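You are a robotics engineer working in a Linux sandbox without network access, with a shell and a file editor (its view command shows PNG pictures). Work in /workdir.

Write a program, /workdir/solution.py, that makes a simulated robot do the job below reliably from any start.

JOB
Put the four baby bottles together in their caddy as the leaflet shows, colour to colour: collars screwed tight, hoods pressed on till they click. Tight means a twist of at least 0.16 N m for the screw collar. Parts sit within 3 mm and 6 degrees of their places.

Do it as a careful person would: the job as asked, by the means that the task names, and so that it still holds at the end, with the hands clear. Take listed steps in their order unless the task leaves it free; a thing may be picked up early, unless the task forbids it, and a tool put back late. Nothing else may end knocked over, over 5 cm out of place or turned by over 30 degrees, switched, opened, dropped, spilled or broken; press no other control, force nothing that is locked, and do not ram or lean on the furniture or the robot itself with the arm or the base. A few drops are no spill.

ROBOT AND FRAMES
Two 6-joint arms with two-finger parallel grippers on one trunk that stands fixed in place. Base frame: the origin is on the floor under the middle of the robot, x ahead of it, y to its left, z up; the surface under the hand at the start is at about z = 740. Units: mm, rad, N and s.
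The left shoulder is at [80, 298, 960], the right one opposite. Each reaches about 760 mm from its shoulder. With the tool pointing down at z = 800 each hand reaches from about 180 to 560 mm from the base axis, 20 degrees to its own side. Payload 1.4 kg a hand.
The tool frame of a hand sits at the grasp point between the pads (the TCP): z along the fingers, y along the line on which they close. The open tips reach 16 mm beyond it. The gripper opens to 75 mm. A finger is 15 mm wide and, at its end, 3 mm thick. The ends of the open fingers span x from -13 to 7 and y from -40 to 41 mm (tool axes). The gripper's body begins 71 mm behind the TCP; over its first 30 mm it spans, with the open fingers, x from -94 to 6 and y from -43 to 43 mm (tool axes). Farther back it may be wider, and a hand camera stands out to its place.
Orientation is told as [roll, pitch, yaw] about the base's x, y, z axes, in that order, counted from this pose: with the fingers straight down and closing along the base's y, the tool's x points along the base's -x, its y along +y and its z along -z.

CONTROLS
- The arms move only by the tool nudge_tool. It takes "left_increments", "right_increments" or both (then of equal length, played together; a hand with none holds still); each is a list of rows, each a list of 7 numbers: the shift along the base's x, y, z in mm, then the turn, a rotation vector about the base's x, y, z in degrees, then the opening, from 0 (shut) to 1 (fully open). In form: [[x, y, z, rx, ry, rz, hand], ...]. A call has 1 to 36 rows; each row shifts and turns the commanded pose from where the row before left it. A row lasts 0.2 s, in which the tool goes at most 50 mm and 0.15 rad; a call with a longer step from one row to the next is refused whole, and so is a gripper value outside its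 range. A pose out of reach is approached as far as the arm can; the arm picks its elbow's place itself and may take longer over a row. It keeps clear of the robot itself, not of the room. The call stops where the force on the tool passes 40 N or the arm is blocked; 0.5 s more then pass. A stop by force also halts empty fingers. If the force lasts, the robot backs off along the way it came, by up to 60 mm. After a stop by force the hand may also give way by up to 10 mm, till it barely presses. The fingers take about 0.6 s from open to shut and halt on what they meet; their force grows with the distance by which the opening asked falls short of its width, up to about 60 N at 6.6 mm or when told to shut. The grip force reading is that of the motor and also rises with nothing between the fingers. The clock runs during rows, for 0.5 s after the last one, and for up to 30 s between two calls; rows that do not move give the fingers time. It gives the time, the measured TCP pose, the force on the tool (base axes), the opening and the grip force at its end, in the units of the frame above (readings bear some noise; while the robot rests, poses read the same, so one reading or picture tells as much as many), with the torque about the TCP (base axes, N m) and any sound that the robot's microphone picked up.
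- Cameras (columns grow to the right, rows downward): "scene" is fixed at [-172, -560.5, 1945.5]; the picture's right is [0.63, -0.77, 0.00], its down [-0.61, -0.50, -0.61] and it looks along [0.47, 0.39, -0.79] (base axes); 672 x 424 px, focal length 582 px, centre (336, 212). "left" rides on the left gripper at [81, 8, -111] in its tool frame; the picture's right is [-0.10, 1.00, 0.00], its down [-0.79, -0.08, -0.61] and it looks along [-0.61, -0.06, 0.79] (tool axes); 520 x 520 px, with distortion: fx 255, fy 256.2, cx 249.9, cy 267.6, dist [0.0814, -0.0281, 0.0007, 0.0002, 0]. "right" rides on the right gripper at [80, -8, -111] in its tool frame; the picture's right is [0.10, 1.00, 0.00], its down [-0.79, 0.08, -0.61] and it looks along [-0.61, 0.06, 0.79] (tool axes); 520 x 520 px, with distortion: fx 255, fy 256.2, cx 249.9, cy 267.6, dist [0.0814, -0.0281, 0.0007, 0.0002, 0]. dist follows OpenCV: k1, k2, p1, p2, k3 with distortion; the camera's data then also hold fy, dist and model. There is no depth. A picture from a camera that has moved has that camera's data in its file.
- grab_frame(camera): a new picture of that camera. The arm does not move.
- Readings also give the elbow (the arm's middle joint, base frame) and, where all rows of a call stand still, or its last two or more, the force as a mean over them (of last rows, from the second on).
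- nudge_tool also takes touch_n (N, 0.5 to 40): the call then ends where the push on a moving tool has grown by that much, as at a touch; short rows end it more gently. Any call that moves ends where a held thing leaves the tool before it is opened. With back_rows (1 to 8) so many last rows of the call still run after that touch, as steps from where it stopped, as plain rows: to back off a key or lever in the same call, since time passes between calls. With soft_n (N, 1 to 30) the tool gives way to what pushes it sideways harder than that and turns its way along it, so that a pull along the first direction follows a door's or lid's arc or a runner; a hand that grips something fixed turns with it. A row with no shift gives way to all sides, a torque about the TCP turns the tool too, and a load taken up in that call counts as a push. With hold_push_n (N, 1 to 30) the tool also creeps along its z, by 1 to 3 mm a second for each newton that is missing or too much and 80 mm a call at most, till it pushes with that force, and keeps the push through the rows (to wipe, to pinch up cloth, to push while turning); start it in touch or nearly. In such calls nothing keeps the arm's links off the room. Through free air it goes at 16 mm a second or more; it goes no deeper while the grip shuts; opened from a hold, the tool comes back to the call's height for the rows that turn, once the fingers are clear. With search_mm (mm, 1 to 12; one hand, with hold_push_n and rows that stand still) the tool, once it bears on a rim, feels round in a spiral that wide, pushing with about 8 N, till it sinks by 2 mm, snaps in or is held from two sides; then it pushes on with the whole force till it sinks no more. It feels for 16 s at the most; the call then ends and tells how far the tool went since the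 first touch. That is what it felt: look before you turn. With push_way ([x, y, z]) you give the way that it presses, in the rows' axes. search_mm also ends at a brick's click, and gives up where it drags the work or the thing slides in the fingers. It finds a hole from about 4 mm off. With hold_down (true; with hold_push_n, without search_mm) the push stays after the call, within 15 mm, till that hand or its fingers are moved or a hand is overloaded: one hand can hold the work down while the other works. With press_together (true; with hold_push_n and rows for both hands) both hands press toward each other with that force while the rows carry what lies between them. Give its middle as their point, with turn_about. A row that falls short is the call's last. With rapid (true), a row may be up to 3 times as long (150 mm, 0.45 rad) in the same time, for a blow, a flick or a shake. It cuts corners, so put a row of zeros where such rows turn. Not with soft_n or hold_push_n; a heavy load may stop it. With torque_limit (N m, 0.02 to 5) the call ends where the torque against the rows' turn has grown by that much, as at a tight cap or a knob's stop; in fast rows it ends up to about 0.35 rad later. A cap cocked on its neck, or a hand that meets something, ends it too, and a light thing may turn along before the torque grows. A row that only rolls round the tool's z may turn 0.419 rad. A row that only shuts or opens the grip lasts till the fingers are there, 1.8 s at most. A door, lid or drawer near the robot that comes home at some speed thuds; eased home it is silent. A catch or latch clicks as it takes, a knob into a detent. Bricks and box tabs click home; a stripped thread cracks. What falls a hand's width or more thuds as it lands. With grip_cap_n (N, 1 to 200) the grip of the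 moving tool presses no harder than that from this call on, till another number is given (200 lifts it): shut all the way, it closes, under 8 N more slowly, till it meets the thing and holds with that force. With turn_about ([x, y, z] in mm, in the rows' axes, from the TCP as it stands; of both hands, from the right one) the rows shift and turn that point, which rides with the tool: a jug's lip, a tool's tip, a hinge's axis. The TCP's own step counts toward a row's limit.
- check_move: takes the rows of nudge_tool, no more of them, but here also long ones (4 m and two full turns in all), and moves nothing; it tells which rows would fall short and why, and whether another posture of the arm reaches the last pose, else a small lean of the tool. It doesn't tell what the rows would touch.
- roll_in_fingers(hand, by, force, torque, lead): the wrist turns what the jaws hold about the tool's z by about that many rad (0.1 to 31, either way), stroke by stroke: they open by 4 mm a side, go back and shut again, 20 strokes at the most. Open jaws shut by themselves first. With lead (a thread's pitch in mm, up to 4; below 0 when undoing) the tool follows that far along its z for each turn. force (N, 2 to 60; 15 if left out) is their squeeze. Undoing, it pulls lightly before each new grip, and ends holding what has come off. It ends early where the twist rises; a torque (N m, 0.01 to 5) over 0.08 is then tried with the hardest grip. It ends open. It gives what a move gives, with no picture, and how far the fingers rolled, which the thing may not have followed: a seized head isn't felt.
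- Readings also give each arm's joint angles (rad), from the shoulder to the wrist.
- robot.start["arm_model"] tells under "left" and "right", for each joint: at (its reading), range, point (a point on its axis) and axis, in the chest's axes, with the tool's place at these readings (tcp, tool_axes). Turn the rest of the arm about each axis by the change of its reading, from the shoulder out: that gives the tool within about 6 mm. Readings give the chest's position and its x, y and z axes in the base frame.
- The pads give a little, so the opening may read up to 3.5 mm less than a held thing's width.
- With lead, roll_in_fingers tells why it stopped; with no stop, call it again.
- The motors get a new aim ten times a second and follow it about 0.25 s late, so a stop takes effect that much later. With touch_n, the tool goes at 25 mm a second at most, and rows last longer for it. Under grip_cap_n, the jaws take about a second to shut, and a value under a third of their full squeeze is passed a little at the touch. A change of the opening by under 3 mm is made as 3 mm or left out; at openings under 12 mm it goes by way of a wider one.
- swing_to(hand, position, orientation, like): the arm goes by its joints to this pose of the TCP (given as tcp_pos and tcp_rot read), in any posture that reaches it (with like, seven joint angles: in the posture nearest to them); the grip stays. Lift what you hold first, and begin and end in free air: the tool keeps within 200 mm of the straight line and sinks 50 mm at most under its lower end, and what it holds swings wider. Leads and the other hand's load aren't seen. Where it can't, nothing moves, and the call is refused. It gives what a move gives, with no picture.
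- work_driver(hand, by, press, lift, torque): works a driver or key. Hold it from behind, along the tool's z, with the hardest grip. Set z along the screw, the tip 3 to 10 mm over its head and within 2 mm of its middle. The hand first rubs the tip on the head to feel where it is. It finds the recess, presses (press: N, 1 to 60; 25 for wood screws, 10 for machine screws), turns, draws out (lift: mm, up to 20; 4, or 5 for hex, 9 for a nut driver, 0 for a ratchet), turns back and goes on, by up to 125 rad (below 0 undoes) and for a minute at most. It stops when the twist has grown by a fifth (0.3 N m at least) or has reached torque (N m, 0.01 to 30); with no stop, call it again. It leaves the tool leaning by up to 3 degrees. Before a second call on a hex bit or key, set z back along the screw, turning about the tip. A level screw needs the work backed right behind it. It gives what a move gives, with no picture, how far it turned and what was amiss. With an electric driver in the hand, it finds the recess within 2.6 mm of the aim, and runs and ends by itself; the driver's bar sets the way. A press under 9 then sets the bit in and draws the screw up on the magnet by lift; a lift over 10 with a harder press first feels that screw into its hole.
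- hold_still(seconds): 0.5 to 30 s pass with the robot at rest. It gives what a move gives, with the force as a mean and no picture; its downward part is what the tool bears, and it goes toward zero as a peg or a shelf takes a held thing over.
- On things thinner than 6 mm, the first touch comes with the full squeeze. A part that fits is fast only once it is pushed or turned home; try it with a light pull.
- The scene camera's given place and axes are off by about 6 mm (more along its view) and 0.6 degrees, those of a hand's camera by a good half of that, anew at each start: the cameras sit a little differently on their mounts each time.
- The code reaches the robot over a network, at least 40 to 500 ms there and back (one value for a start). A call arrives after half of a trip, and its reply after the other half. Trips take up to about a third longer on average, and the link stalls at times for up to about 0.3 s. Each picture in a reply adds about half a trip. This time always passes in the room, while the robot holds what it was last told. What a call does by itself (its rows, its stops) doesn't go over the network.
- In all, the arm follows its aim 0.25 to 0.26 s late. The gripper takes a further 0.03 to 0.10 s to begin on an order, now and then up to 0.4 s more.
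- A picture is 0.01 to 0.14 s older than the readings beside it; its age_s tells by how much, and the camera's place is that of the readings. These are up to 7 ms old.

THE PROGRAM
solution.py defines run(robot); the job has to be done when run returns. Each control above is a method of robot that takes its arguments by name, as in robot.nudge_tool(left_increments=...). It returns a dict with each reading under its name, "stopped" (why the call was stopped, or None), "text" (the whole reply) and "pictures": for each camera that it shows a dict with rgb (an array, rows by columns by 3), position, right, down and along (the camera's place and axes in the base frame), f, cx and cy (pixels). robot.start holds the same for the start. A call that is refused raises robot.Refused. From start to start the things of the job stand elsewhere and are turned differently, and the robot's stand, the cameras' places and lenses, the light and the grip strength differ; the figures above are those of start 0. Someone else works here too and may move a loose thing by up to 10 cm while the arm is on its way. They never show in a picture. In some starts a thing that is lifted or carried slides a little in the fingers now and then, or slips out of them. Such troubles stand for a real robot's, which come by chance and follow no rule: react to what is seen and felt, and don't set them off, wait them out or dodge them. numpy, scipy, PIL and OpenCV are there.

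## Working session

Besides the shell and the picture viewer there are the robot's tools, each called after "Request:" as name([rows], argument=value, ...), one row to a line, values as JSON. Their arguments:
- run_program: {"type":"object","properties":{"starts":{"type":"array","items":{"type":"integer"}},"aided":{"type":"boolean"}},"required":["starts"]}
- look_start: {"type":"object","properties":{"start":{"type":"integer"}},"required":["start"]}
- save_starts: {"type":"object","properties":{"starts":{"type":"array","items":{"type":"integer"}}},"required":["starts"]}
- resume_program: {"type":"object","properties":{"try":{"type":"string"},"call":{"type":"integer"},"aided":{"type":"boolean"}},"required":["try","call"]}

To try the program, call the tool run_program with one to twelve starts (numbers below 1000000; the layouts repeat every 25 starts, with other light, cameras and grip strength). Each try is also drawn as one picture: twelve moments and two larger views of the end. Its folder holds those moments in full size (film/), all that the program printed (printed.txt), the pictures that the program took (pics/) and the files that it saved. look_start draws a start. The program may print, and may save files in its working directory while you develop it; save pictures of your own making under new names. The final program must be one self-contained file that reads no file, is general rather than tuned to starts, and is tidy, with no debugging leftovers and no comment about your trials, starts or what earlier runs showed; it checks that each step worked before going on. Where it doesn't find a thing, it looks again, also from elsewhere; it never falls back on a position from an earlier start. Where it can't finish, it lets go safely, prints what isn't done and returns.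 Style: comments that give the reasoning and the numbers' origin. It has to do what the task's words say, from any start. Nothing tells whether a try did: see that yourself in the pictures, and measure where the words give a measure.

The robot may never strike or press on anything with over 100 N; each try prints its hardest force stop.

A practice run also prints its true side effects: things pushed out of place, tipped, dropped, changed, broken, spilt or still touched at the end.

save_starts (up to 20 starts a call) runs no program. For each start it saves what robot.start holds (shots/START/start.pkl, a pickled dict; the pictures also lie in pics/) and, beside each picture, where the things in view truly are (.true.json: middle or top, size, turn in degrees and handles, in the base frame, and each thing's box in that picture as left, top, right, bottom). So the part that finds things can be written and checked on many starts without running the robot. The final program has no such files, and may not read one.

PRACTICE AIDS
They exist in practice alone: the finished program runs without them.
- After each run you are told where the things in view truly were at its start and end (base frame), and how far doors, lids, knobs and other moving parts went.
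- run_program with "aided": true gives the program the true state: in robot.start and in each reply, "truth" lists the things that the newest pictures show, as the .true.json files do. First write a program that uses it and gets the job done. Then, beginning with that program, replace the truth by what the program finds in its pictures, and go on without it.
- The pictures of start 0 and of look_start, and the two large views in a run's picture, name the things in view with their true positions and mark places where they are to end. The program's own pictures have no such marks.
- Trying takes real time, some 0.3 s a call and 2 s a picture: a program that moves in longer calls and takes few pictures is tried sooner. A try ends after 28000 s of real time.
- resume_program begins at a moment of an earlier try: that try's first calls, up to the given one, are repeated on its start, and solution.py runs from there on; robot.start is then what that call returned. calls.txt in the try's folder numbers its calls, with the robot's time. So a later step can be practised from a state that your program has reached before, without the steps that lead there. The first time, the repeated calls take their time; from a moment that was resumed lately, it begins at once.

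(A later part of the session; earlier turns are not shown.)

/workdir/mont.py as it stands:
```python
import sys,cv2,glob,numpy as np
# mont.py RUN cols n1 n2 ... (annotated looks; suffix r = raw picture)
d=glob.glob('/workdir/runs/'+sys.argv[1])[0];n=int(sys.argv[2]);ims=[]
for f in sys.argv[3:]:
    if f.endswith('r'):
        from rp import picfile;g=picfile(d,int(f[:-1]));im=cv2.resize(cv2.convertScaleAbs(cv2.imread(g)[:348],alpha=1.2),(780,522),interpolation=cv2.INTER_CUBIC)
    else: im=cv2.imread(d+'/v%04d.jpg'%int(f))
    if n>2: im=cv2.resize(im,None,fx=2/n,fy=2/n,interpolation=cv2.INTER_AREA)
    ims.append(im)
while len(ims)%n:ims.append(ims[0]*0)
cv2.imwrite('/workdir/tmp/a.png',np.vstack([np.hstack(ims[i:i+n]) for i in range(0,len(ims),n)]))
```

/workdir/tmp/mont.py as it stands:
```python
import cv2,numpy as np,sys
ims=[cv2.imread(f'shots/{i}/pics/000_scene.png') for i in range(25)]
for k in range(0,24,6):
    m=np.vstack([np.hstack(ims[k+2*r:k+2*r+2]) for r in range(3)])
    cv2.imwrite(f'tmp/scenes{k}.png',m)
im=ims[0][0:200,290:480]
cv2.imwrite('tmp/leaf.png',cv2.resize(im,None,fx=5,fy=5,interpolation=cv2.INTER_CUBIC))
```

```bash
cd /workdir && W=220 ./lg 056_start1 1070 1140 . | head -150
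```

```text
1071 2444 settle 5 off [1.9 1.3 4.6]
1072 2444 look r n0 | -purple collar [788.8 -266.1 739.7] t0 s11 
1075 2453 look r n1 | +purple collar [688.5 -226.9 740.1] t0 s12 
1077 2456 == fit collar real 3326 wait 1630
1077 2456 search
1077 2456 take grip 3 lean 36.0 open 72 cost 0.3 0.3 seat [483.5 -39.4 842.8] [0. 0. 1.]
1077 2456 approach right purple collar [688.5 -226.9 740.1] t0 s12 q [13. 126. 78. 38. 157. -6.]
1080 2464 look r n1 | +purple collar [689.6 -229.7 740.3] t0 s13 
1082 2467 look r n1 | +purple collar [690.5 -229.9 740.4] t0 s14 
1086 2479 settle 4 off [-1.5 -0.6 -0.7]
1087 2479 look r n0 | -purple collar [690.5 -229.9 740.4] t0 s14 
1092 2492 settle 5 off [1.8 0.5 5.4]
1093 2492 look r n1 | +purple collar [694.7 -229.5 740.5] t0 s15 
1098 2505 settle 5 off [-1.3 -0.9 -4.]
1099 2505 look r n0 | -purple collar [694.7 -229.5 740.5] t0 s15 
1101 2508 look r n1 | +purple collar [695.9 -229.9 740.3] t0 s16 
1102 2513 shut 0.0 0.0
1102 2513 TROUBLE the fingers closed to 0 mm on the purple collar
1105 2517 == fit collar real 3357 wait 1659
1105 2517 search
1105 2517 take grip 3 lean 48.0 open 72 cost 0.8 0.5 seat [483.5 -39.4 842.8] [0. 0. 1.]
1105 2517 approach right purple collar [695.9 -229.9 740.3] t0 s16 q [24. 135. 67. 42. 220. 64.]
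1108 2522 look r n1 | -purple collar [695.8 -229.9 740.2] t0 s16 
1111 2531 settle 3 off [2.3 -0.9 0.9]
1112 2531 look r n1 | -purple collar [695.8 -230. 740.2] t0 s16 
1112 2531 TROUBLE the purple collar is not where it was
1113 2534 == fit collar real 3365 wait 1667
1113 2534 search
1113 2534 take grip 3 lean 48.0 open 72 cost 1.2 0.5 seat [483.5 -39.4 842.8] [0. 0. 1.]
1113 2534 approach right purple collar [726.6 -225.4 740.1] t0 s2 q [21. 140. 59. 30. 201. 37.]
1115 2537 look r n1 | +purple collar [726. -226. 740.] t0 s3 
1117 2540 look r n1 | +purple collar [726. -225.6 740.1] t0 s4 
1120 2546 look r n0 | -purple collar [726. -225.6 740.1] t0 s4 
1123 2552 look r n0 | -purple collar [726. -225.6 740.1] t0 s4 
1124 2555 shut 52.2 23.5
1125 2556 line [-2. -0. -77.9] w 52.2
1126 2556 look r n0 load UNSEEN in [6.8 0. 15.5] a-47.9 w52.2 at [724. -225.6 757.1] 0.52/44 0.52/44 | Xpurple collar [726. -225.6 740.1] t0 s4 
1126 2556 put q [58. 44. 199. -20. 161. -1.] [483.5 -39.4 842.8] [0. 0. 1.]
1128 2562 look r n5 sig [0.3 0.3 0.3] load UNSEEN in [6.8 0. 15.5] a-47.9 w52.2 at [482.3 -39.9 903.3] - - | +purple bottle [483.5 -39.4 747.8] t1 s69 T [11.5 2.4 0.2] tilt 0
1133 2576 TROUBLE the right arm stopped: something is in the way
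1135 2578 look r n4 sig [0.3 0.3 0.3] load UNSEEN in [6.8 0. 15.5] a-47.9 w52.2 at [490.8 -33.8 925.6] - - | +purple bottle [483.5 -39.4 747.9] t1 s70 T [12.5 2.4 0.1] tilt 0
1135 2578 put q [90. 68. 193. -18. 162. 3.] [368.6 58.6 745.5] [0.1 0.1 1.]
1138 2586 look r n5 load UNSEEN in [6.8 0. 15.5] a-47.9 w52.2 at [365. 55.5 769.] - -
```

```bash
cd /workdir && ./py mont.py 056_start1 3 1082 1087 1101 1120 1126 1128 && echo ok
```

```text
ok
```

View /workdir/tmp/a.png

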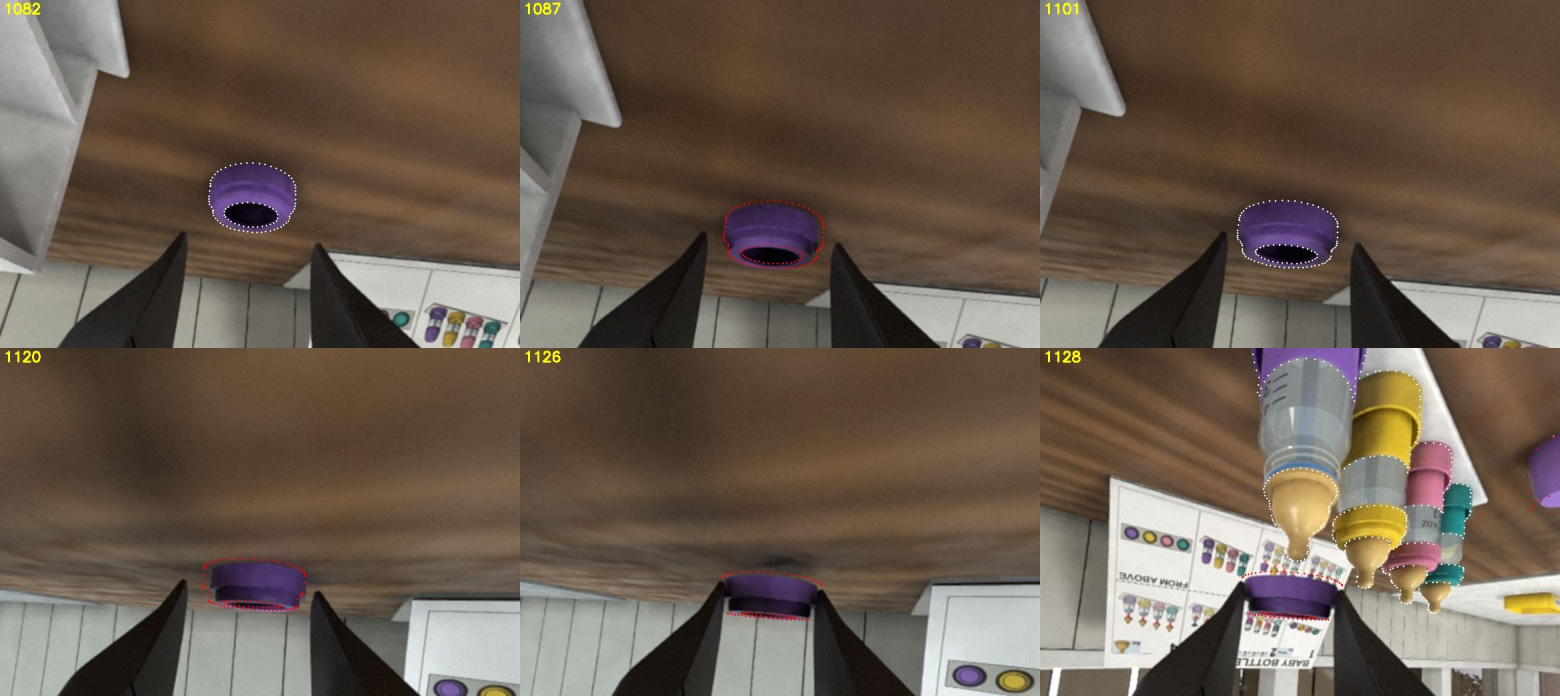

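```bash
cd /workdir && cat src/2_vision.py
```

```text
# --------------------------------------------------------------------------- pictures

# The hand cameras as the task gives them: place, and the picture's right and viewing way.
MOUNT = {side: pose(np.c_[right, cross(way, right), way], (80.5, 7.7 * sign, -110.5))
         for side, sign in SIDE.items()
         for right, way in [(unit(np.array([-.098 * sign, .9952, 0])), unit(np.array([-.609, -.06 * sign, .791])))]}
ROWS = 348                                          # under this row the gripper fills the picture
# A finger's outline as its camera sees it: x, depth behind the gripping face, z (tool axes).
FINGER = np.array([(-41, 0, -36.2), (-7.1, 0, 14.8), (6.5, 0, 14.8), (6.5, 2.7, 14.8), (9.4, 5.8, -15.7),
                   (9.4, 21.2, -52.5), (9.4, 23, -67)])


def finger_outline(sign, width):
    return FINGER * (1, sign, 1) + (0, sign * width / 2, 0)


def sample(image, pixels):
    pixels = pixels.astype(np.float32)
    return cv2.remap(image, pixels[..., 0], pixels[..., 1], cv2.INTER_LINEAR, borderMode=cv2.BORDER_REPLICATE)


def grow(mask, pixels):
    return cv2.dilate(mask, cv2.getStructuringElement(cv2.MORPH_ELLIPSE, (2 * pixels + 1,) * 2))


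def fill(canvas, pixels, value=1):
    """Paint the convex hull of these picture points, to a sixteenth of a pixel."""
    hull = cv2.convexHull(np.rint(np.clip(pixels, -2000, 2000) * 16).astype(np.int32))
    cv2.fillConvexPoly(canvas, hull, value, shift=4)


class View:
    """A hand camera's picture with its lens and colour masks.  Points are in the camera's axes."""

    def __init__(self, picture):
        image = picture["rgb"].astype(np.float32)
        grey = image[425:515, 170:340].reshape(-1, 3).mean(0)       # the gripper's housing
        self.image = np.ascontiguousarray(image[:ROWS] * (grey.mean() / grey), np.float32)
        hsv = cv2.cvtColor(cv2.GaussianBlur(self.image, (0, 0), .7) / 255, cv2.COLOR_RGB2HSV)
        hue, saturation, value = cv2.split(hsv)
        self.masks, self.soft = {}, {}
        for colour, (h0, h1, s0, s1, v0) in BANDS.items():
            mask = (hue > h0) & (hue < h1) & (saturation > s0) & (saturation <= s1) & (value > v0)
            self.masks[colour] = cv2.morphologyEx(mask.astype(np.uint8), cv2.MORPH_OPEN, np.ones((3, 3), np.uint8))
            self.soft[colour] = cv2.GaussianBlur(self.masks[colour].astype(np.float32), (0, 0), .8)
        self.pale = ((saturation < .22) & (value > .2)).astype(np.uint8)
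        self.wood = self.soft["wood"] = ((hue > 12) & (hue < 34) & (saturation > .25) & (value > .1)).astype(np.uint8)
        self.focal = np.array([picture["f"], picture["fy"]], float)
        self.centre = np.array([picture["cx"], picture["cy"]], float)
        self.dist = np.array(picture["dist"], float)
        self.hidden = self.blank()
        self.squeeze = np.zeros(3)                  # the line along which a soft part is squeezed
        self.in_rack = None                         # the camera's pose in the drying rack's axes, if that is known

    def blank(self):
        return np.zeros(self.image.shape[:2], np.uint8)

    def project(self, points):
        flat = points[..., :2] / np.maximum(points[..., 2:], 1.0)
        x, y = flat[..., 0], flat[..., 1]
        r2 = np.minimum(x * x + y * y, 2.6)         # the lens formula folds back beyond the corners
        k1, k2, p1, p2 = self.dist[:4]
        gain = 1 + k1 * r2 + k2 * r2 * r2
        return np.stack([x * gain + 2 * p1 * x * y + p2 * (r2 + 2 * x * x),
                         y * gain + 2 * p2 * x * y + p1 * (r2 + 2 * y * y)], -1) * self.focal + self.centre

    def squeezed(self, mount, share):
        """This view for a soft part that the fingers have squeezed to a share of its width."""
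        view, warp = copy.copy(self), inverse(mount) @ np.diag([1, share, 1, 1]) @ mount
        view.project, view.squeeze = lambda points: self.project(apply(warp, points)), mount[1, :3]
        return view

    def without(self, solids):
        """This view with all that these solids cover counted as hidden."""
        view, covered = copy.copy(self), self.blank()
        for solid in solids:
            solid.paint(self, covered)
        view.hidden = self.hidden | grow(covered, 3)
        return view

    def rays(self, pixels):
        pixels = np.asarray(pixels, float)
        rays = np.concatenate([(pixels - self.centre) / self.focal, np.ones(pixels.shape[:-1] + (1,))], -1)
        for _ in range(4):
            rays[..., :2] += (pixels - self.project(rays)) / self.focal
        return rays

    def hide_fingers(self, mount, width):
        self.hidden = self.blank()
        for sign in (-1, 1):
            corners = finger_outline(sign, width)
            pixels = self.project(apply(inverse(mount), np.vstack([corners, corners[0] + (0, 0, -40)])))
            fill(self.hidden, pixels[[0, 1, 2, 3, 4]])
            fill(self.hidden, pixels[[0, 4, 5, 6, 7]])
        self.hidden = grow(self.hidden, 3)

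    def shows(self, pixels):
        """Which picture points lie inside the picture and beside the fingers."""
        x, y = pixels[..., 0], pixels[..., 1]
        rows, columns = self.hidden.shape
        inside = (x > 3) & (y > 3) & (x < columns - 4) & (y < rows - 4)
        return inside & (self.hidden[(y * inside + .5).astype(int), (x * inside + .5).astype(int)] == 0)

    def coloured(self, colour, pixels, otherwise):
        """How surely these picture points have a colour (0 to 1), where the picture shows them."""
        shown = self.shows(pixels)
        x, y = np.moveaxis(np.rint(pixels * shown[..., None]).astype(int), -1, 0)
        return np.where(shown, self.soft[colour][y, x], otherwise)

    def behind_rack(self, points):
        """Which points are hidden by the rack's top plate or by one of its two end walls."""
        hidden = np.zeros(len(points), bool)
        if self.in_rack is not None:
            eye, rays = self.in_rack[:3, 3], points @ self.in_rack[:3, :3].T
            for axis, level in (2, RACK[2] - 2), (0, RACK[0] - 2), (0, 2 - RACK[0]):
                share = (level - eye[axis]) / (rays[:, axis] + 1e-9)
                hidden |= (share > 0) & (share < 1) & (abs(eye + share[:, None] * rays) < RACK + 2).all(1)
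        return hidden

    def on_rack(self):
        """The pixels that show the rack."""
        hull = self.blank()
        if self.in_rack is not None:
            points = apply(inverse(self.in_rack), np.vstack([rim_of(RACK), rim_of(RACK * (1, 1, 0))]))
            if points[:, 2].max() > 20:
                fill(hull, self.project(points[points[:, 2] > 20]))
        return grow(hull, 3) & self.pale


def find_mount(side, views, width):
    """Where the camera truly sits on its hand, from the fingers' edges.

    The fingers stand still in the pictures while the room moves, so the mean picture shows
    them sharp and dark against an even ground.
    """
    view = views[0]
    red = cv2.GaussianBlur(np.mean([v.image[..., 0] for v in views], 0), (0, 0), .8)
    points, ways, signs = [], [], []
    for sign in (-1, 1):
        corners = finger_outline(sign, width)
        for a, b, count in zip(corners, corners[1:], (14, 5, 3, 8, 10)):
            points.append(a + np.linspace(.15, .85, count)[:, None] * (b - a))
            ways.append(np.tile(unit(b - a), (count, 1)))
            signs += [sign] * count
    points, ways, signs = np.vstack(points), np.vstack(ways), np.array(signs)[:, None]

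    def mount(x):
        return pose(turn(x[3:]) @ MOUNT[side][:3, :3], MOUNT[side][:3, 3] + x[:3])

    def seen(x, points=points):
        return view.project(apply(inverse(mount(x)), points))

    spread = np.array([3, 3, 3, .006, .006, .006])   # the task's figures for a hand camera
    x = np.zeros(6)
    for reach in (16, 10, 5, 3, 2):
        pixels = seen(x)
        outward = unit(seen(x, points + ways) - pixels)[:, ::-1] * (1, -1) * signs
        steps = np.arange(-reach, reach + .1, .25)
        rise = np.maximum(np.diff(sample(red, pixels[:, None] + steps[:, None] * outward[:, None]), axis=1), 0) ** 4
        middles = steps[:-1] + .125
        rise *= abs(middles - middles[rise.argmax(1), None]) < 1.6
        edge = pixels + outward * (rise @ middles / (rise.sum(1) + 1e-9))[:, None]
        x = least_squares(lambda x: np.r_[((seen(x) - edge) * outward).sum(1) / (.12 * reach + .2), x / spread],
                          x, loss="soft_l1", x_scale=spread).x
    return mount(x)


# --------------------------------------------------------------------------- outlines

WHOLE = (-np.inf, np.inf)


class Solid:
    """One part at a pose in the camera's axes."""

    def __init__(self, kind, colour, position, axis, span=WHOLE):
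        self.kind, self.colour, self.profile = kind, colour, PROFILES[kind]
        self.span = span                            # the heights between which the part is plain to see
        self.pose = along(position, axis)
        self.eye = -position @ self.pose[:3, :3]    # the camera in the part's own axes
        self.rims = (RIMS if self.eye[2] > 0 else RIMS_FROM_BELOW).get(kind, [])
        bottom, top = self.profile[[0, -1], 1]
        self.middle = position + axis * (bottom + top) / 2
        self.size = np.hypot(RADIUS[kind], (top - bottom) / 2)

    def meets(self, rays, until=np.inf):
        """Which rays from the camera enter the solid before `until` times their length."""
        return self.meets_own(rays @ self.pose[:3, :3], until)

    def meets_own(self, rays, until=np.inf):
        # Along a ray, (distance from the axis)^2 - (a cone's radius)^2 is a parabola in t.
        lower, upper = self.profile[:-1], self.profile[1:]
        rising = upper[:, 1] - lower[:, 1] > 1e-6
        (r0, z0), (r1, z1), eye = lower[rising].T, upper[rising].T, self.eye
        vz = np.where(abs(rays[:, 2:]) < 1e-6, 1e-6, rays[:, 2:])
        t0, t1 = (z0 - eye[2]) / vz, (z1 - eye[2]) / vz
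        first, last = np.maximum(np.minimum(t0, t1), 0), np.minimum(np.maximum(t0, t1), until)
        slope = (r1 - r0) / (z1 - z0)
        radius, growth = r0 + slope * (eye[2] - z0), slope * vz
        a = (rays[:, :2] ** 2).sum(1)[:, None] - growth ** 2
        b = (rays[:, :2] @ eye[:2])[:, None] - radius * growth
        c = eye[:2] @ eye[:2] - radius ** 2
        vertex = np.clip(-b / np.where(abs(a) < 1e-9, 1e-9, a), first, last)
        least = np.minimum.reduce([(a * t + 2 * b) * t + c for t in (first, last, vertex)])
        return ((least < 0) & (first <= last)).any(1)

    def outline(self, step):
        """Points, about `step` apart, where the part's colour ends, and the outward normals there."""
        eye, profile = self.eye, self.profile
        off_axis, towards = np.hypot(eye[0], eye[1]), np.arctan2(eye[1], eye[0])

        def ring(radius, height, angles, tangent=None):
            c, s = np.cos(angles), np.sin(angles)
            points = np.stack([radius * c, radius * s, height + 0 * c], 1)
            way = np.stack([-s, c, 0 * c] if tangent is None else [tangent[0] * c, tangent[0] * s, tangent[1] + 0 * c], 1)
            normals = unit(cross(way, points - eye))
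            return points, normals * np.sign(normals[:, 0] * c + normals[:, 1] * s)[:, None]

        def circle(radius, height):
            count = max(8, int(2 * np.pi * radius / step))
            return ring(radius, height, towards + (np.arange(count) + .5) * 2 * np.pi / count)

        pieces = [circle(*corner) for corner in profile[1:-2 if self.kind == "bottle" else -1]]
        for (radius, height), (dr, dz) in zip(profile[1:-2], np.diff(profile[1:-1], axis=0)):
            grazing = (radius * dz + (eye[2] - height) * dr) / (off_axis * dz + 1e-9)
            if abs(grazing) < 1:                    # the two lines along which the view grazes a cone
                count = max(1, int(np.hypot(dr, dz) / step))
                share = np.tile((np.arange(count) + .5) / count, 2)
                angles = towards + np.repeat([-1, 1], count) * np.arccos(grazing)
                pieces.append(ring(radius + share * dr, height + share * dz, angles, (dr, dz)))
        points, normals = (np.vstack(piece) for piece in zip(*pieces))
        keep = ~self.meets_own(points + .12 * normals - eye)
        pieces = [(points[keep], normals[keep])]
        for radius, height in self.rims:
            points, normals = circle(radius, height)
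            keep = np.full(len(points), not -10 < eye[2] < height + 10)
            if self.kind == "bottle":               # the far half of the sleeve's top is behind the clear part
                keep = points[:, :2] @ eye[:2] > 1.15 * radius ** 2
                normals = -normals * np.sign(normals[:, 2:])
            for other_radius, other_height in self.rims:
                if other_height != height:          # of a hole, only what is seen through both rims
                    through = eye + (points - eye) * (other_height - eye[2]) / (height - eye[2])
                    keep &= norm(through[:, :2]) < other_radius
            pieces.append((points[keep], -normals[keep]))
        points, normals = (np.vstack(piece) for piece in zip(*pieces))
        keep = (points[:, 2] > self.span[0]) & (points[:, 2] < self.span[1])
        return apply(self.pose, points[keep]), normals[keep] @ self.pose[:3, :3].T

    def circles(self, view, circles):
        radius, height = np.array(circles).T[..., None]
        angles = np.linspace(0, 2 * np.pi, 28, endpoint=False)
        points = np.stack([radius * np.cos(angles), radius * np.sin(angles), height + 0 * angles], -1)
        return view.project(apply(self.pose, points))

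    def paint(self, view, canvas, value=1):
        rings = self.circles(view, self.profile[1:-1])
        for a, b, (_, top) in zip(rings, rings[1:], self.profile[2:]):
            if top > self.span[0]:
                fill(canvas, np.vstack([a, b]), value)

    def template(self, view):
        """The pixels that show the part's colour when nothing else is in the way."""
        canvas = view.blank()
        self.paint(view, canvas)
        if self.kind == "bottle":
            if self.eye[2] > 0:
                Solid("clear", None, self.pose[:3, 3], self.pose[:3, 2]).paint(view, canvas, 0)
        elif self.rims and not 0 < self.eye[2] < HEIGHT[self.kind]:
            upper, lower = view.blank(), view.blank()
            for hole, ring in zip((upper, lower), self.circles(view, self.rims)):
                fill(hole, ring)
            canvas &= 1 - (upper & lower)
        return canvas & (1 - view.hidden)


def solids_of(layers, position, axis, span=WHOLE):
    """The solids of a part or a stack, given as layers of (kind, colour, height)."""
    layers = layers + [("clear", None, height) for kind, _, height in layers if kind == "bottle"]
    return [Solid(kind, colour, position + height * axis, axis, span) for kind, colour, height in layers]


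def open_outline(view, solid, others):
    """The outline of a solid without what is hidden or stands before its own colour."""
    distance = norm(solid.middle)
    points, normals = solid.outline(max(1.5, 2.5 * distance / view.focal[0]))
    keep = view.shows(view.project(points)) & (points[:, 2] > 20) & ~view.behind_rack(points)
    points, normals = points[keep], normals[keep]
    inner, outer = (points + sign * 1.5 * distance / view.focal[0] * normals for sign in (-1, 1))
    hidden, alike, veiled = np.zeros((3, len(points)), bool)
    for other in others:
        apart = norm(unit(other.middle) - unit(solid.middle))
        if other is solid or not len(points) or apart > solid.size / distance + other.size / norm(other.middle):
            continue
        if other.kind == "clear" and solid.kind == "bottle" and norm(other.pose[:3, 3] - solid.pose[:3, 3]) < 1:
            veiled = other.meets(outer)             # the milky wall pales what lies behind the sleeve's top
            hidden |= other.meets(inner, 1 - 12 / distance)
            continue
        # 3 mm short of the point, so that a part does not hide what it touches.
        hidden |= other.meets(inner, 1 - 3 / distance) | other.meets(outer, 1 - 3 / distance)
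        if other.colour == solid.colour:
            alike |= other.meets(outer)
    keep = ~hidden & (veiled | ~alike)
    return points[keep], normals[keep]


def find_edges(view, colour, points, normals, reach):
    """How far (pixels) outside each outline point the colour ends; nan where it does not."""
    pixels = view.project(points)
    ways = view.project(points + .2 * normals) - pixels
    scale, ways = norm(ways) / .2, unit(ways)
    steps = np.arange(-reach, reach + .1, .5)
    inside = sample(view.soft[colour], pixels[:, None] + steps[:, None] * ways[:, None]) >= .5
    leaves = inside[:, :-1] & ~inside[:, 1:]
    offset = steps[np.where(leaves, abs(steps[:-1] + .25), np.inf).argmin(1)] + .25
    # The mask's border depends on the band; the steepest change of colour does not.
    near = np.arange(-2.5, 2.6, .5)
    for _ in range(2):
        line = sample(view.image, pixels[:, None] + (offset[:, None] + near)[..., None] * ways[:, None])
        contrast = line[:, -1] - line[:, 0]
        slope = np.maximum((np.diff(line, axis=1) * contrast[:, None]).sum(2), 0) ** 2
        offset = offset + np.clip(slope @ (near[:-1] + .25) / (slope.sum(1) + 1e-9), -1.5, 1.5)
    found = leaves.any(1) & (norm(contrast) > 14) & view.shows(pixels + offset[:, None] * ways)
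    return np.where(found, offset, np.nan), scale


class Sighting:
    """A fitted outline: the pose in the camera's axes and what it tells, as rows @ change = values.

    The change is a shift and a turn of the part; rows and values have unit noise.
    """

    def __init__(self, position, axis, rows, values, support, count):
        self.position, self.axis, self.rows, self.values = position, axis, rows, values
        self.support, self.count = support, count

    def blur(self, shift, tilt):
        """Allow for a shape that is known only to so many mm and rad."""
        own = np.linalg.cholesky(np.eye(5) + self.rows * np.repeat([shift, tilt], 3) ** 2 @ self.rows.T)
        self.rows, self.values = np.linalg.solve(own, self.rows), np.linalg.solve(own, self.values)

    def misfit(self, position, axis):
        return self.values - self.rows @ np.r_[position - self.position, swing(self.axis, axis)]


def sight(view, layers, position, axis, others, covariance, reach, span=WHOLE):
    """Fit a part's outline to the picture from a guess with this covariance; None if it is not there."""
    start, stiffness = (position, axis), inverse(covariance)
    reaches = [r for r in (12, 9, 6, 4, 3) if r <= reach] + [2.5, 2]
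    for step, reach in enumerate(reaches):
        if step % 2 == 0:                           # between these steps the points ride with the part
            solids = solids_of(layers, position, axis, span)
            # A cup's wall mirrors the white base, so it is used only while there is nothing better.
            outlines = [(s.colour, *open_outline(view, s, others + solids)) for s in solids
                        if s.colour and (s.kind != "cup" or len(layers) == 1)]
            outlines = [outline for outline in outlines if len(outline[1])]
            if sum(len(points) for _, points, _ in outlines) < 14:
                return None
        offsets, scale = np.hstack([find_edges(view, *outline, reach) for outline in outlines])
        found = np.isfinite(offsets)
        if found.sum() < 12:
            return None
        points, normals = (np.vstack(column)[found] for column in list(zip(*outlines))[1:])
        offsets, scale = offsets[found], scale[found]
        # Two more unknowns would else pass for nearness: blur widens the whole outline, and how far
        # a soft part is squeezed is known only to 3 per cent.
        squeeze = (normals @ view.squeeze) * ((points - position) @ view.squeeze)
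        rows = np.c_[np.c_[normals, cross(points - position, normals), squeeze] * scale[:, None], np.ones(len(scale))]
        prior = np.diag(np.r_[np.zeros(6), 1 / .03, 1 / np.hypot(.2, .1 * np.median(scale))] ** 2)
        prior[:6, :6] = stiffness
        drift = np.r_[position - start[0], swing(start[1], axis), 0, 0]
        change = np.zeros(8)
        for _ in range(3):
            # Neighbouring points err alike: an outline counts as 30 points of 0.4 px at the most.
            weights = min(1, 30 / len(rows)) / .4 ** 2 / (1 + ((offsets - rows @ change) / (reach / 3.5)) ** 2)
            information, pull = rows.T @ (rows * weights[:, None]), rows.T @ (weights * offsets)
            change = np.linalg.solve(information + prior, pull - prior @ drift)
        fitted, rotation = (position, axis), turn(change[3:6])
        outlines = [(c, (p - position) @ rotation.T + position + change[:3], n @ rotation.T) for c, p, n in outlines]
        position, axis = position + change[:3], rotation @ axis
    good = abs(offsets - rows @ change) < 1.1
    ways = normals[good]
    if good.sum() < max(12, .5 * len(found)) or np.linalg.eigvalsh(ways.T @ ways)[1] < 1.5:
        return None
    share = information[:6, 6:] @ inverse((information + prior)[6:, 6:])
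    strengths, directions = np.linalg.eigh(information[:6, :6] - share @ information[6:, :6])
    strengths, directions = np.sqrt(np.maximum(strengths[1:], 1e-9)), directions[:, 1:].T  # the spin is not seen
    return Sighting(*fitted, directions * strengths[:, None], directions @ (pull[:6] - share @ pull[6:]) / strengths,
                    good.sum() / len(found), good.sum())
```

```bash
cd /workdir && cat src/3_map.py
```

```text
# --------------------------------------------------------------------------- the map

def skew(v):
    return np.array([[0, -v[2], v[1]], [v[2], 0, -v[0]], [-v[1], v[0], 0]])


def carried(arm):
    """How a point at this arm from a body's origin moves when the body shifts and turns."""
    return np.block([[np.eye(3), -skew(arm)], [np.zeros((3, 3)), np.eye(3)]])


def both(rotation):
    return np.kron(np.eye(2), rotation)


def spread(sideways, height, tilt, yaw=None):
    return np.diag(np.square([sideways, sideways, height, tilt, tilt, tilt if yaw is None else yaw]))


class Body:
    """A loose part, a cup, or a bottle with all that has been put on it."""

    def __init__(self, kind, colour, position, axis, askew=False):
        self.kind, self.colour, self.position, self.axis = kind, colour, position, axis
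        self.askew = askew                          # it lies in none of its usual ways
        self.layers = [(kind, colour, 0.0)]
        self.placed = kind == "cup"                 # a cup, or a bottle in one
        self.slot = None                            # its rows in the filter
        self.seen = self.missed = self.last = 0
        self.turned = 0                             # degrees, of a collar on its thread

    @property
    def upright(self):
        return self.axis[2] > .9

    @property
    def tipped(self):
        """Whether it has fallen over.  A vent lies about anyway."""
        return self.kind != "vent" and self.axis[2] < .7

    @property
    def span(self):
        """An upright vent's tube is inside the rack or a bottle."""
        return (-4.0, np.inf) if self.kind == "vent" and self.upright else WHOLE

    def in_view(self, camera):
        return (self.position - camera[:3, 3]) @ camera[:3, :3], self.axis @ camera[:3, :3]

    def solids(self, camera):
        return solids_of(self.layers, *self.in_view(camera), self.span)

    def points(self, place=None):
        """Points over its surface, where it is or at another position and axis."""
        return np.vstack([rings.reshape(-1, 3) for rings in rings_of(self.layers, *place or (self.position, self.axis), 12)])

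    def exposed(self, view, camera):
        """The share of the part that lies in the picture, and neither behind the fingers nor behind the rack."""
        points = self.points(self.in_view(camera))
        return np.mean(view.shows(view.project(points)) & (points[:, 2] > 20) & ~view.behind_rack(points))

    def underside(self):
        """Points along its lowest line."""
        profile = PROFILES["clear" if self.kind == "bottle" and self.axis[2] < -.1 else self.kind]
        return self.position + profile @ np.array([unit(self.axis[2] * self.axis - UP), self.axis])

    def lowest(self):
        return self.underside()[:, 2].min() - TABLE

    def rest_spread(self, sideways):
        if self.askew:
            return spread(sideways, sideways / 3, .02 + sideways / 100)
        if self.kind == "vent":                     # it may lean on something, or hang askew
            return spread(sideways, 2, .04) if self.upright else spread(sideways, 2, .06, sideways / 40)
        return spread(sideways, .4, .004) if self.upright else spread(sideways, 1.5, .04, sideways / 40)


class Map:
    """A Kalman filter over the errors of both arms' readings and the poses of all parts."""

    # An arm's unknowns, with how large they come: joint offsets; sag of joints 2 to 5 under
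    # the hand's weight; play of joints 4 to 6; scale errors; a part of each joint's error
    # that changes from posture to posture; shift and turn of the shoulder; of the tool.
    ARM = np.array([.006, .012, .012, .04, .02, .05, .012, .012, .03, .015, .005, .005, .005] + [.008] * 6
                   + [.0015, .002, .002, .003, .003, .003] + [5, 5, 4, .012, .015, .005] + [1.5] * 3 + [.008] * 3)
    PASSING = slice(19, 25)
    ROOM = 48                                       # bodies; the job has 24
    GATE = 30.0                                     # chi-square of 5 unknowns; passed once in 60000

    def __init__(self, mounts):
        self.mounts, self.looks = mounts, 0
        self.cups = {}                              # by colour, once the caddy is found
        self.table = np.zeros(CELLS, bool)          # where the table is sure to be
        self.caddy_missed = 0                       # pictures in a row that should have shown a cup and did not
        size = len(self.ARM)
        self.slots = {side: slice(i * size, (i + 1) * size) for i, side in enumerate(SIDE)}
        self.errors = {side: np.zeros(size) for side in SIDE}
        self.restart()

    def restart(self):
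        """Forget the parts, and keep the arms' errors as a first guess only."""
        self.bodies, self.posture = [], {}
        self.covariance = np.diag(np.r_[self.ARM, self.ARM, np.zeros(6 * self.ROOM)] ** 2)

    # ---- the arms

    @staticmethod
    def joint_terms(side, q):
        tool, axes, points = chain(side, q)
        lever = (axes * cross(UP, apply(tool, np.array([[-44.0, 0, -110]])) - points)).sum(1)  # the hand's weight
        return np.hstack([np.eye(6), np.diag(lever / 300)[:, 1:5], np.diag(np.tanh(lever / 15))[:, 3:],
                          np.diag(q - (0, .5, 1.5, 1, 1.57, 0)), np.eye(6)])

    @staticmethod
    def ends(side, x):
        stand = turn(x[28:31])
        return pose(stand, SHOULDER[side] + x[25:28] - stand @ SHOULDER[side]), pose(turn(x[34:37]), x[31:34])

    def tool(self, side, q, x=None):
        """Where the tool truly is when the joints read q; only roughly for many postures at once."""
        x = self.errors[side] if x is None else x
        stand, tip = self.ends(side, x)
        error = self.joint_terms(side, q) @ x[:25] if q.ndim == 1 else self.rough_error(x)
        return stand @ chain(side, q + error)[0] @ tip

    @staticmethod
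    def rough_error(x):
        return x[:6] + np.r_[0, x[6:8], 0, 0, 0]

    def joints(self, side, poses):
        """The readings at which the tool truly has this pose; only roughly for many poses at once."""
        x = self.errors[side]
        stand, tip = self.ends(side, x)
        true = solve_chain(side, inverse(stand) @ poses @ inverse(tip))
        if true.ndim > 1 or np.isnan(true).any():
            return true - self.rough_error(x)
        q = true
        for _ in range(3):
            q = true - self.joint_terms(side, q) @ x[:25]
        return q

    def camera(self, side, q, x=None):
        """The camera's pose, and how it moves with the arm's unknowns."""
        tool = self.tool(side, q, x)
        camera = tool @ self.mounts[side]
        eye = camera[:3, 3]
        return camera, np.hstack([levers(side, q, eye) @ self.joint_terms(side, q), carried(eye - SHOULDER[side]),
                                  carried(eye - tool[:3, 3]) @ both(tool[:3, :3])])

    # ---- the parts

    def add(self, body, covariance):
        used = [b.slot.start for b in self.bodies]
        free = [i for i in range(2 * len(self.ARM), len(self.covariance), 6) if i not in used]
        if not free:
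            self.remove(min((b for b in self.bodies if not b.placed), key=lambda b: b.seen))
            return self.add(body, covariance)
        body.slot = slice(free[0], free[0] + 6)
        self.covariance[body.slot] = self.covariance[:, body.slot] = 0
        self.covariance[body.slot, body.slot] = covariance
        self.bodies.append(body)
        return body

    def remove(self, body):
        if body in self.bodies:
            self.bodies.remove(body)

    def loosen(self, body, covariance):
        self.covariance[body.slot, body.slot] += covariance

    def attach(self, body, base, height, covariance):
        """Put a part so high on another's axis: what is learnt of the one then tells of the other."""
        body.position, body.axis, link = base.position + height * base.axis, base.axis, carried(height * base.axis)
        self.covariance[body.slot] = link @ self.covariance[base.slot]
        self.covariance[:, body.slot] = self.covariance[:, base.slot] @ link.T
        self.loosen(body, covariance)

    def move(self, bodies, motion, covariance):
        """Move parts over the table as one, with this doubt about the move of their middle."""
        rows, middle = np.zeros((len(self.covariance), 6)), np.mean([body.position for body in bodies], 0)
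        for body in bodies:
            rows[body.slot] = carried(motion[:3, :3] @ (body.position - middle))
            body.position = apply(motion, body.position[None])[0]
            self.loosen(body, spread(1.5, 0, 0))    # a bottle's play in its cup
        self.covariance += rows @ covariance @ rows.T

    def relative(self, side, camera, motion, body, position):
        """How the body's pose in the camera's axes depends on all unknowns."""
        rows = np.zeros((6, len(self.covariance)))
        rows[:, body.slot] = np.eye(6)
        rows[:, self.slots[side]] = -carried(position - camera[:3, 3]) @ motion
        return both(camera[:3, :3].T) @ rows

    def update(self, change, learnt):
        self.covariance -= learnt
        self.covariance = (self.covariance + self.covariance.T) / 2
        for side, slot in self.slots.items():
            self.errors[side] = self.errors[side] + change[slot]
        for body in self.bodies:
            body.position, body.axis = body.position + change[body.slot][:3], turn(change[body.slot][3:]) @ body.axis

    def lay(self, body):
        """A lying part touches the table (to 0.5 mm), unless it is 3.5 mm up on something or sticks out over the edge."""
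        for _ in range(0 if body.upright else 2):
            points, row = body.underside(), np.zeros(len(self.covariance))
            over = self.table[cells_of(points)]
            point = points[np.where(over, points[:, 2], np.inf).argmin()]
            if over.any() and abs(point[2] - TABLE) > .5 and point[2] < TABLE + 3.5 * over.all():
                row[body.slot] = carried(point - body.position)[2]
                shared = self.covariance @ row
                gain = shared / (row @ shared + .25)
                self.update(gain * (TABLE - point[2]), np.outer(gain, shared))

    def correct(self, side, q, sightings):
        """Fold in sightings (body: Sighting), and return those that disagree with the rest."""
        sightings, rejected = dict(sightings), {}
        change, rounds = np.zeros(len(self.covariance)), 0
        while sightings:
            camera, motion = self.camera(side, q, self.errors[side] + change[self.slots[side]])
            rows, values = [], []
            for body, sighting in sightings.items():
                position, axis = body.position + change[body.slot][:3], turn(change[body.slot][3:]) @ body.axis
                rows.append(sighting.rows @ self.relative(side, camera, motion, body, position))
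                values.append(sighting.misfit((position - camera[:3, 3]) @ camera[:3, :3], axis @ camera[:3, :3]))
            rows = np.vstack(rows)
            shared = self.covariance @ rows.T
            weight = inverse(rows @ shared + np.eye(len(rows)))
            pull = weight @ (np.concatenate(values) + rows @ change)
            change, rounds = shared @ pull, rounds + 1
            if rounds < 2:
                continue
            # Each sighting's chi-square against what all the others say.
            misfit = [pull[i:i + 5] @ np.linalg.solve(weight[i:i + 5, i:i + 5], pull[i:i + 5]) for i in range(0, len(rows), 5)]
            if max(misfit) < self.GATE:
                self.update(change, shared @ weight @ shared.T)
                for body in sightings:
                    body.seen, body.missed, body.last = body.seen + 1, 0, self.looks
                    self.lay(body)
                break
            worst = list(sightings)[int(np.argmax(misfit))]
            rejected[worst], rounds = sightings.pop(worst), 0
        return rejected

    def absorb(self, side, q, sightings):
        """Fold in sightings; a clear one that disagrees means that the part was moved."""
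        moved = {body: s for body, s in self.correct(side, q, sightings).items() if s.support > .75 and s.count > 30}
        for body in moved:
            self.loosen(body, spread(4, 0, 0) if body.placed else body.rest_spread(25))
        self.correct(side, q, moved)

    def observe(self, side, q, view, in_hand=(), astray=None):
        """Learn from one picture.  `in_hand` are the solids in the hand; parts of the kind `astray` may lie anyhow."""
        self.looks += 1
        # The passing part of the joints' errors is new after some 0.4 rad of travel.
        passing = np.arange(len(self.covariance))[self.slots[side]][self.PASSING]
        kept = np.exp(-norm(q - self.posture.get(side, q + 9)) / .4 - .03)
        self.covariance[passing] *= kept
        self.covariance[:, passing] *= kept
        self.covariance[passing, passing] += (1 - kept ** 2) * self.ARM[self.PASSING] ** 2
        self.errors[side][self.PASSING] *= kept
        self.posture[side] = q

        self.track(side, q, view, list(in_hand), astray)
        if self.discover(side, q, view, list(in_hand), astray) or astray:
            self.track(side, q, view, list(in_hand))
        self.forget(side, q, view, list(in_hand))

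    def ahead(self, view, camera):
        """The bodies that may show in the picture, with their solids."""
        found = {}
        for body in self.bodies:
            solids = body.solids(camera)
            pixels = view.project(np.array([s.middle for s in solids]))
            if min(s.middle[2] for s in solids) > 30 and ((pixels > -50) & (pixels < (570, ROWS + 30))).all(1).any():
                found[body] = solids
        return found

    def track(self, side, q, view, in_hand, astray=None):
        camera, motion = self.camera(side, q)
        ahead, sightings = self.ahead(view, camera), {}
        for body in ahead:
            position, axis = body.in_view(camera)
            if body.last == self.looks or norm(position) > 620:
                continue
            rows = self.relative(side, camera, motion, body, body.position)
            covariance = 4 * rows @ self.covariance @ rows.T + spread(2, 2, .02)
            reach = 3 + 1.5 * np.sqrt(covariance[0, 0] + covariance[1, 1]) * view.focal[0] / norm(position)
            others = in_hand + [s for other, solids in ahead.items() if other is not body for s in solids]
            sighting = sight(view, body.layers, position, axis, others, covariance, reach, body.span)
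            if sighting and (body.placed or body.kind != astray or body.seen > 4 or sighting.support > .8):
                if len(body.layers) > 2:            # the parts of a stack have a millimetre of play
                    sighting.blur(.4, .012)
                sightings[body] = sighting
        self.absorb(side, q, sightings)

    def discover(self, side, q, view, in_hand, astray):
        """Look for parts in the colours that the known parts do not account for."""
        camera, motion = self.camera(side, q)
        known = in_hand + [s for body, solids in self.ahead(view, camera).items()
                           if body.last == self.looks or body.placed and body.seen > 3 for s in solids]
        taken = view.blank()
        for solid in known:
            solid.paint(view, taken)
        taken = grow(taken, 2) | view.on_rack()
        own = self.slots[side]
        doubt = np.sqrt(np.diag(motion @ self.covariance[own, own] @ motion.T)[3:5].max())
        sightings = {}
        for colour in KINDS:
            count, labels, stats, _ = cv2.connectedComponentsWithStats(view.masks[colour] & (1 - (taken | view.hidden)))
            for label in np.flatnonzero(stats[1:, cv2.CC_STAT_AREA] >= 90) + 1:
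                blob = Blob(view, camera, colour, (labels == label).astype(np.uint8), 1 - taken)
                body, sighting = blob.recognise(known, doubt, astray, self.expected(astray, colour))
                if not body or body.kind == "cup" and self.cups:
                    continue
                near = [b for b in self.bodies if (b.kind, b.colour) == (body.kind, colour) and b.last < self.looks
                        and b not in sightings and norm(b.position - body.position) < 30 + 800 * doubt]
                same = [b for b in near if b is body or b.axis @ body.axis > .8 and not (b.askew or body.askew)]
                if same:
                    body = min(same, key=lambda b: norm(b.position - body.position))
                else:
                    for other in near if body.kind == astray else ():
                        if not other.placed:
                            self.remove(other)
                    self.add(body, body.rest_spread(40) + spread(0, 2, .02) * (body.lowest() > 20))
                sightings[body] = sighting
        self.absorb(side, q, sightings)
        for body in sightings:
            if body.last < self.looks and body.seen < 2 and not (body.placed and body.seen):
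                self.remove(body)                   # what the map guessed of it does not hold
        return any(body.last == self.looks for body in sightings)

    def expected(self, kind, colour):
        """Where a part of this kind is likeliest: where it was last known, or on a seat, level or cocked."""
        if kind not in KINDS[colour]:
            return []
        bases = [b for b in self.bodies if b.placed and (b.kind == "cup") == (kind == "bottle")
                 and all(layer[0] != kind for layer in b.layers)]
        return ([b for b in self.bodies if (b.kind, b.colour) == (kind, colour) and not b.placed and b.last < self.looks]
                + [Body(kind, colour, base.position + SEATS[kind].height * UP, axis, axis is not UP)
                   for base in bases for axis in AXES[:8]])

    def forget(self, side, q, view, in_hand):
        """Drop parts whose place is in plain sight and empty, or taken by a like part."""
        camera, _ = self.camera(side, q)
        ahead, cups_missed = self.ahead(view, camera), 0
        for body, solids in ahead.items():
            if body.last == self.looks or body.turned or norm(solids[0].middle) > 520:
                continue
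            if not body.placed and any(b.last == self.looks and b.colour == body.colour and not b.placed
                                       and norm(more[0].middle - solids[0].middle) < 1.5 * RADIUS[body.kind]
                                       and (body.askew or b.askew) for b, more in ahead.items()):
                self.remove(body)
                continue
            shape = solids[0].template(view)
            for other in in_hand + [s for b, more in ahead.items() if b is not body for s in more]:
                if norm(other.middle) < norm(solids[0].middle) + 15 and norm(other.middle - solids[0].middle) > 20:
                    other.paint(view, shape, 0)
            area = int(shape.sum())
            if area < 120 or body.exposed(view, camera) < .7:
                continue
            coloured = (shape & view.masks[body.colour]).sum() / area
            if body in self.cups.values():
                cups_missed += coloured < .8
            elif coloured < .25:                    # bare wood in its place counts double
                body.missed += 1 + ((shape & view.wood & (1 - view.masks["tan"])).sum() > .6 * area)
                if body.missed > min(body.seen, 3):
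                    self.remove(body)
        if any(cup.last == self.looks for cup in self.cups.values()):
            self.caddy_missed = 0
        else:
            self.caddy_missed += cups_missed > 0


# 90 directions, some 21 degrees apart, and the upright.
AXES = [UP] + [np.array([np.sqrt(1 - z * z) * np.cos(2.4 * i), np.sqrt(1 - z * z) * np.sin(2.4 * i), z])
               for i, z in enumerate(np.linspace(.975, -1, 90))]


def middle_of(mask):
    moments = cv2.moments(mask, True)
    return np.array([moments["m10"], moments["m01"]]) / max(moments["m00"], 1), moments["m00"]


class Blob:
    """A patch of colour that no known part accounts for.  `free` are the pixels that nothing known covers."""

    def __init__(self, view, camera, colour, mask, free):
        self.view, self.camera, self.colour, self.mask, self.free = view, camera, colour, mask, free
        self.eye = camera[:3, 3]
        self.centre, self.area = middle_of(mask)

    def ray(self, pixels):
        return unit(self.view.rays(pixels)) @ self.camera[:3, :3].T

    def on_level(self, pixels, height):
        rays = self.ray(pixels)
        return self.eye + rays * ((height - self.eye[2]) / np.minimum(rays[..., 2:], -.05))

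    def shape(self, body):
        return body.solids(self.camera)[0].template(self.view) & self.free

    def overlap(self, shape):
        return cv2.countNonZero(shape & self.mask) / cv2.countNonZero(shape | self.mask)

    def resting(self, kind):
        """Guesses, as (overlap, body), of a part that lies on the table in one of its usual ways."""
        for tilt, height in RESTS[kind]:
            offset = (-15 if tilt else 4) if kind == "vent" else PROFILES[kind][1:-1, 1].mean()
            level = TABLE + height + offset * np.cos(np.radians(tilt))
            spot = self.on_level(self.centre, level)
            if (spot[:2] < WORK_AREA[0]).any() or (spot[:2] > WORK_AREA[1]).any() or norm(spot - self.eye) > 600:
                continue
            axes = [UP]
            if tilt:                                # along the blob, or any way round if the tube is hidden
                flat = self.on_level(np.argwhere(self.mask)[::3, ::-1], level)[:, :2]
                way = np.r_[np.linalg.eigh(np.cov(flat.T))[1][:, 1], 0]
                whole = cv2.countNonZero(grow(self.mask, 4) & (1 - self.free)) == 0
                axes = about(2, np.arange(0, 16, 8 if whole else 1) * np.pi / 8) @ (
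                    np.cos(np.radians(tilt)) * UP + np.sin(np.radians(tilt)) * way)
            for axis in axes:
                body = Body(kind, self.colour, spot - offset * axis, axis)
                for _ in range(3):                  # slide it till its pixels' middle is the blob's
                    shape = self.shape(body)
                    centre, area = middle_of(shape)
                    if not .4 < area / self.area < 2.5:
                        break
                    body.position = body.position + spot - self.on_level(centre, level)
                else:
                    yield self.overlap(shape), body

    def tumbled(self, kind):
        """Guesses of a part that lies in any way, as far off as the blob's size says."""
        offset, ray = 0 if kind == "vent" else PROFILES[kind][1:-1, 1].mean(), self.ray(self.centre)
        start = 1.4 * RADIUS[kind] * self.view.focal[0] / np.sqrt(self.area)
        if self.area < 300 or self.eye[2] + start * ray[2] < TABLE - 120:      # too small, or a drawing
            return
        for axis in AXES:
            middle, body = self.eye + start * ray, Body(kind, self.colour, None, axis, True)
            for _ in range(4):
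                body.position = middle - offset * axis
                shape = self.shape(body)
                centre, area = middle_of(shape)
                if area < .1 * self.area:
                    break
                own = self.ray(centre)
                middle = self.eye + (unit(middle - self.eye) + ray - own) * norm(middle - self.eye) * np.sqrt(area / self.area)
            else:
                highest = 125 if kind == "vent" or axis[2] > .5 else 20     # the rest do not stay up there tipped over
                if -12 < body.lowest() < highest and body.position[0] > WORK_AREA[0, 0] - 40:
                    yield self.overlap(shape), body

    def recognise(self, others, doubt, astray, expected):
        """The part that best explains the blob, and its sighting.  `doubt` (rad) is that of the camera's tilt."""
        def likeliest(guesses, count):
            return [body for overlap, body in sorted(guesses, key=lambda guess: -guess[0])[:count] if overlap > .45]

        def score(body):
            covariance = body.rest_spread(20 if body.askew else 8) + spread(0, 1.5 + 300 * doubt, .02 + doubt)
            into = both(self.camera[:3, :3].T)
            sighting = sight(self.view, body.layers, *body.in_view(self.camera), others, into @ covariance @ into.T, 6, body.span)
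            if not sighting or sighting.support < .65 or sighting.count < 22:
                return 0, None, None
            shape = solids_of(body.layers, sighting.position, sighting.axis, body.span)[0].template(self.view)
            fit = sighting.support * self.overlap(shape & self.free)
            if body.askew and not body.slot:        # a free pose fits many things, so it has to fit better, and whole
                body.position, body.axis = apply(self.camera, sighting.position[None])[0], self.camera[:3, :3] @ sighting.axis
                fit = (fit - .12) * (sighting.count > 35 and not (shape[[0, -1]].any() or shape[:, [0, -1]].any()))
            return fit, body, sighting

        guesses = [guess for kind in KINDS[self.colour] for guess in self.resting(kind)]
        offers = [(.5, None, None), *map(score, likeliest(guesses, 2))]
        offers += map(score, likeliest([(self.overlap(self.shape(body)), body) for body in expected], 2))
        if astray in KINDS[self.colour] and max(offer[0] for offer in offers) < .8:
            offers += map(score, likeliest(self.tumbled(astray), 5))
        return max(offers, key=lambda offer: offer[0])[1:]
```

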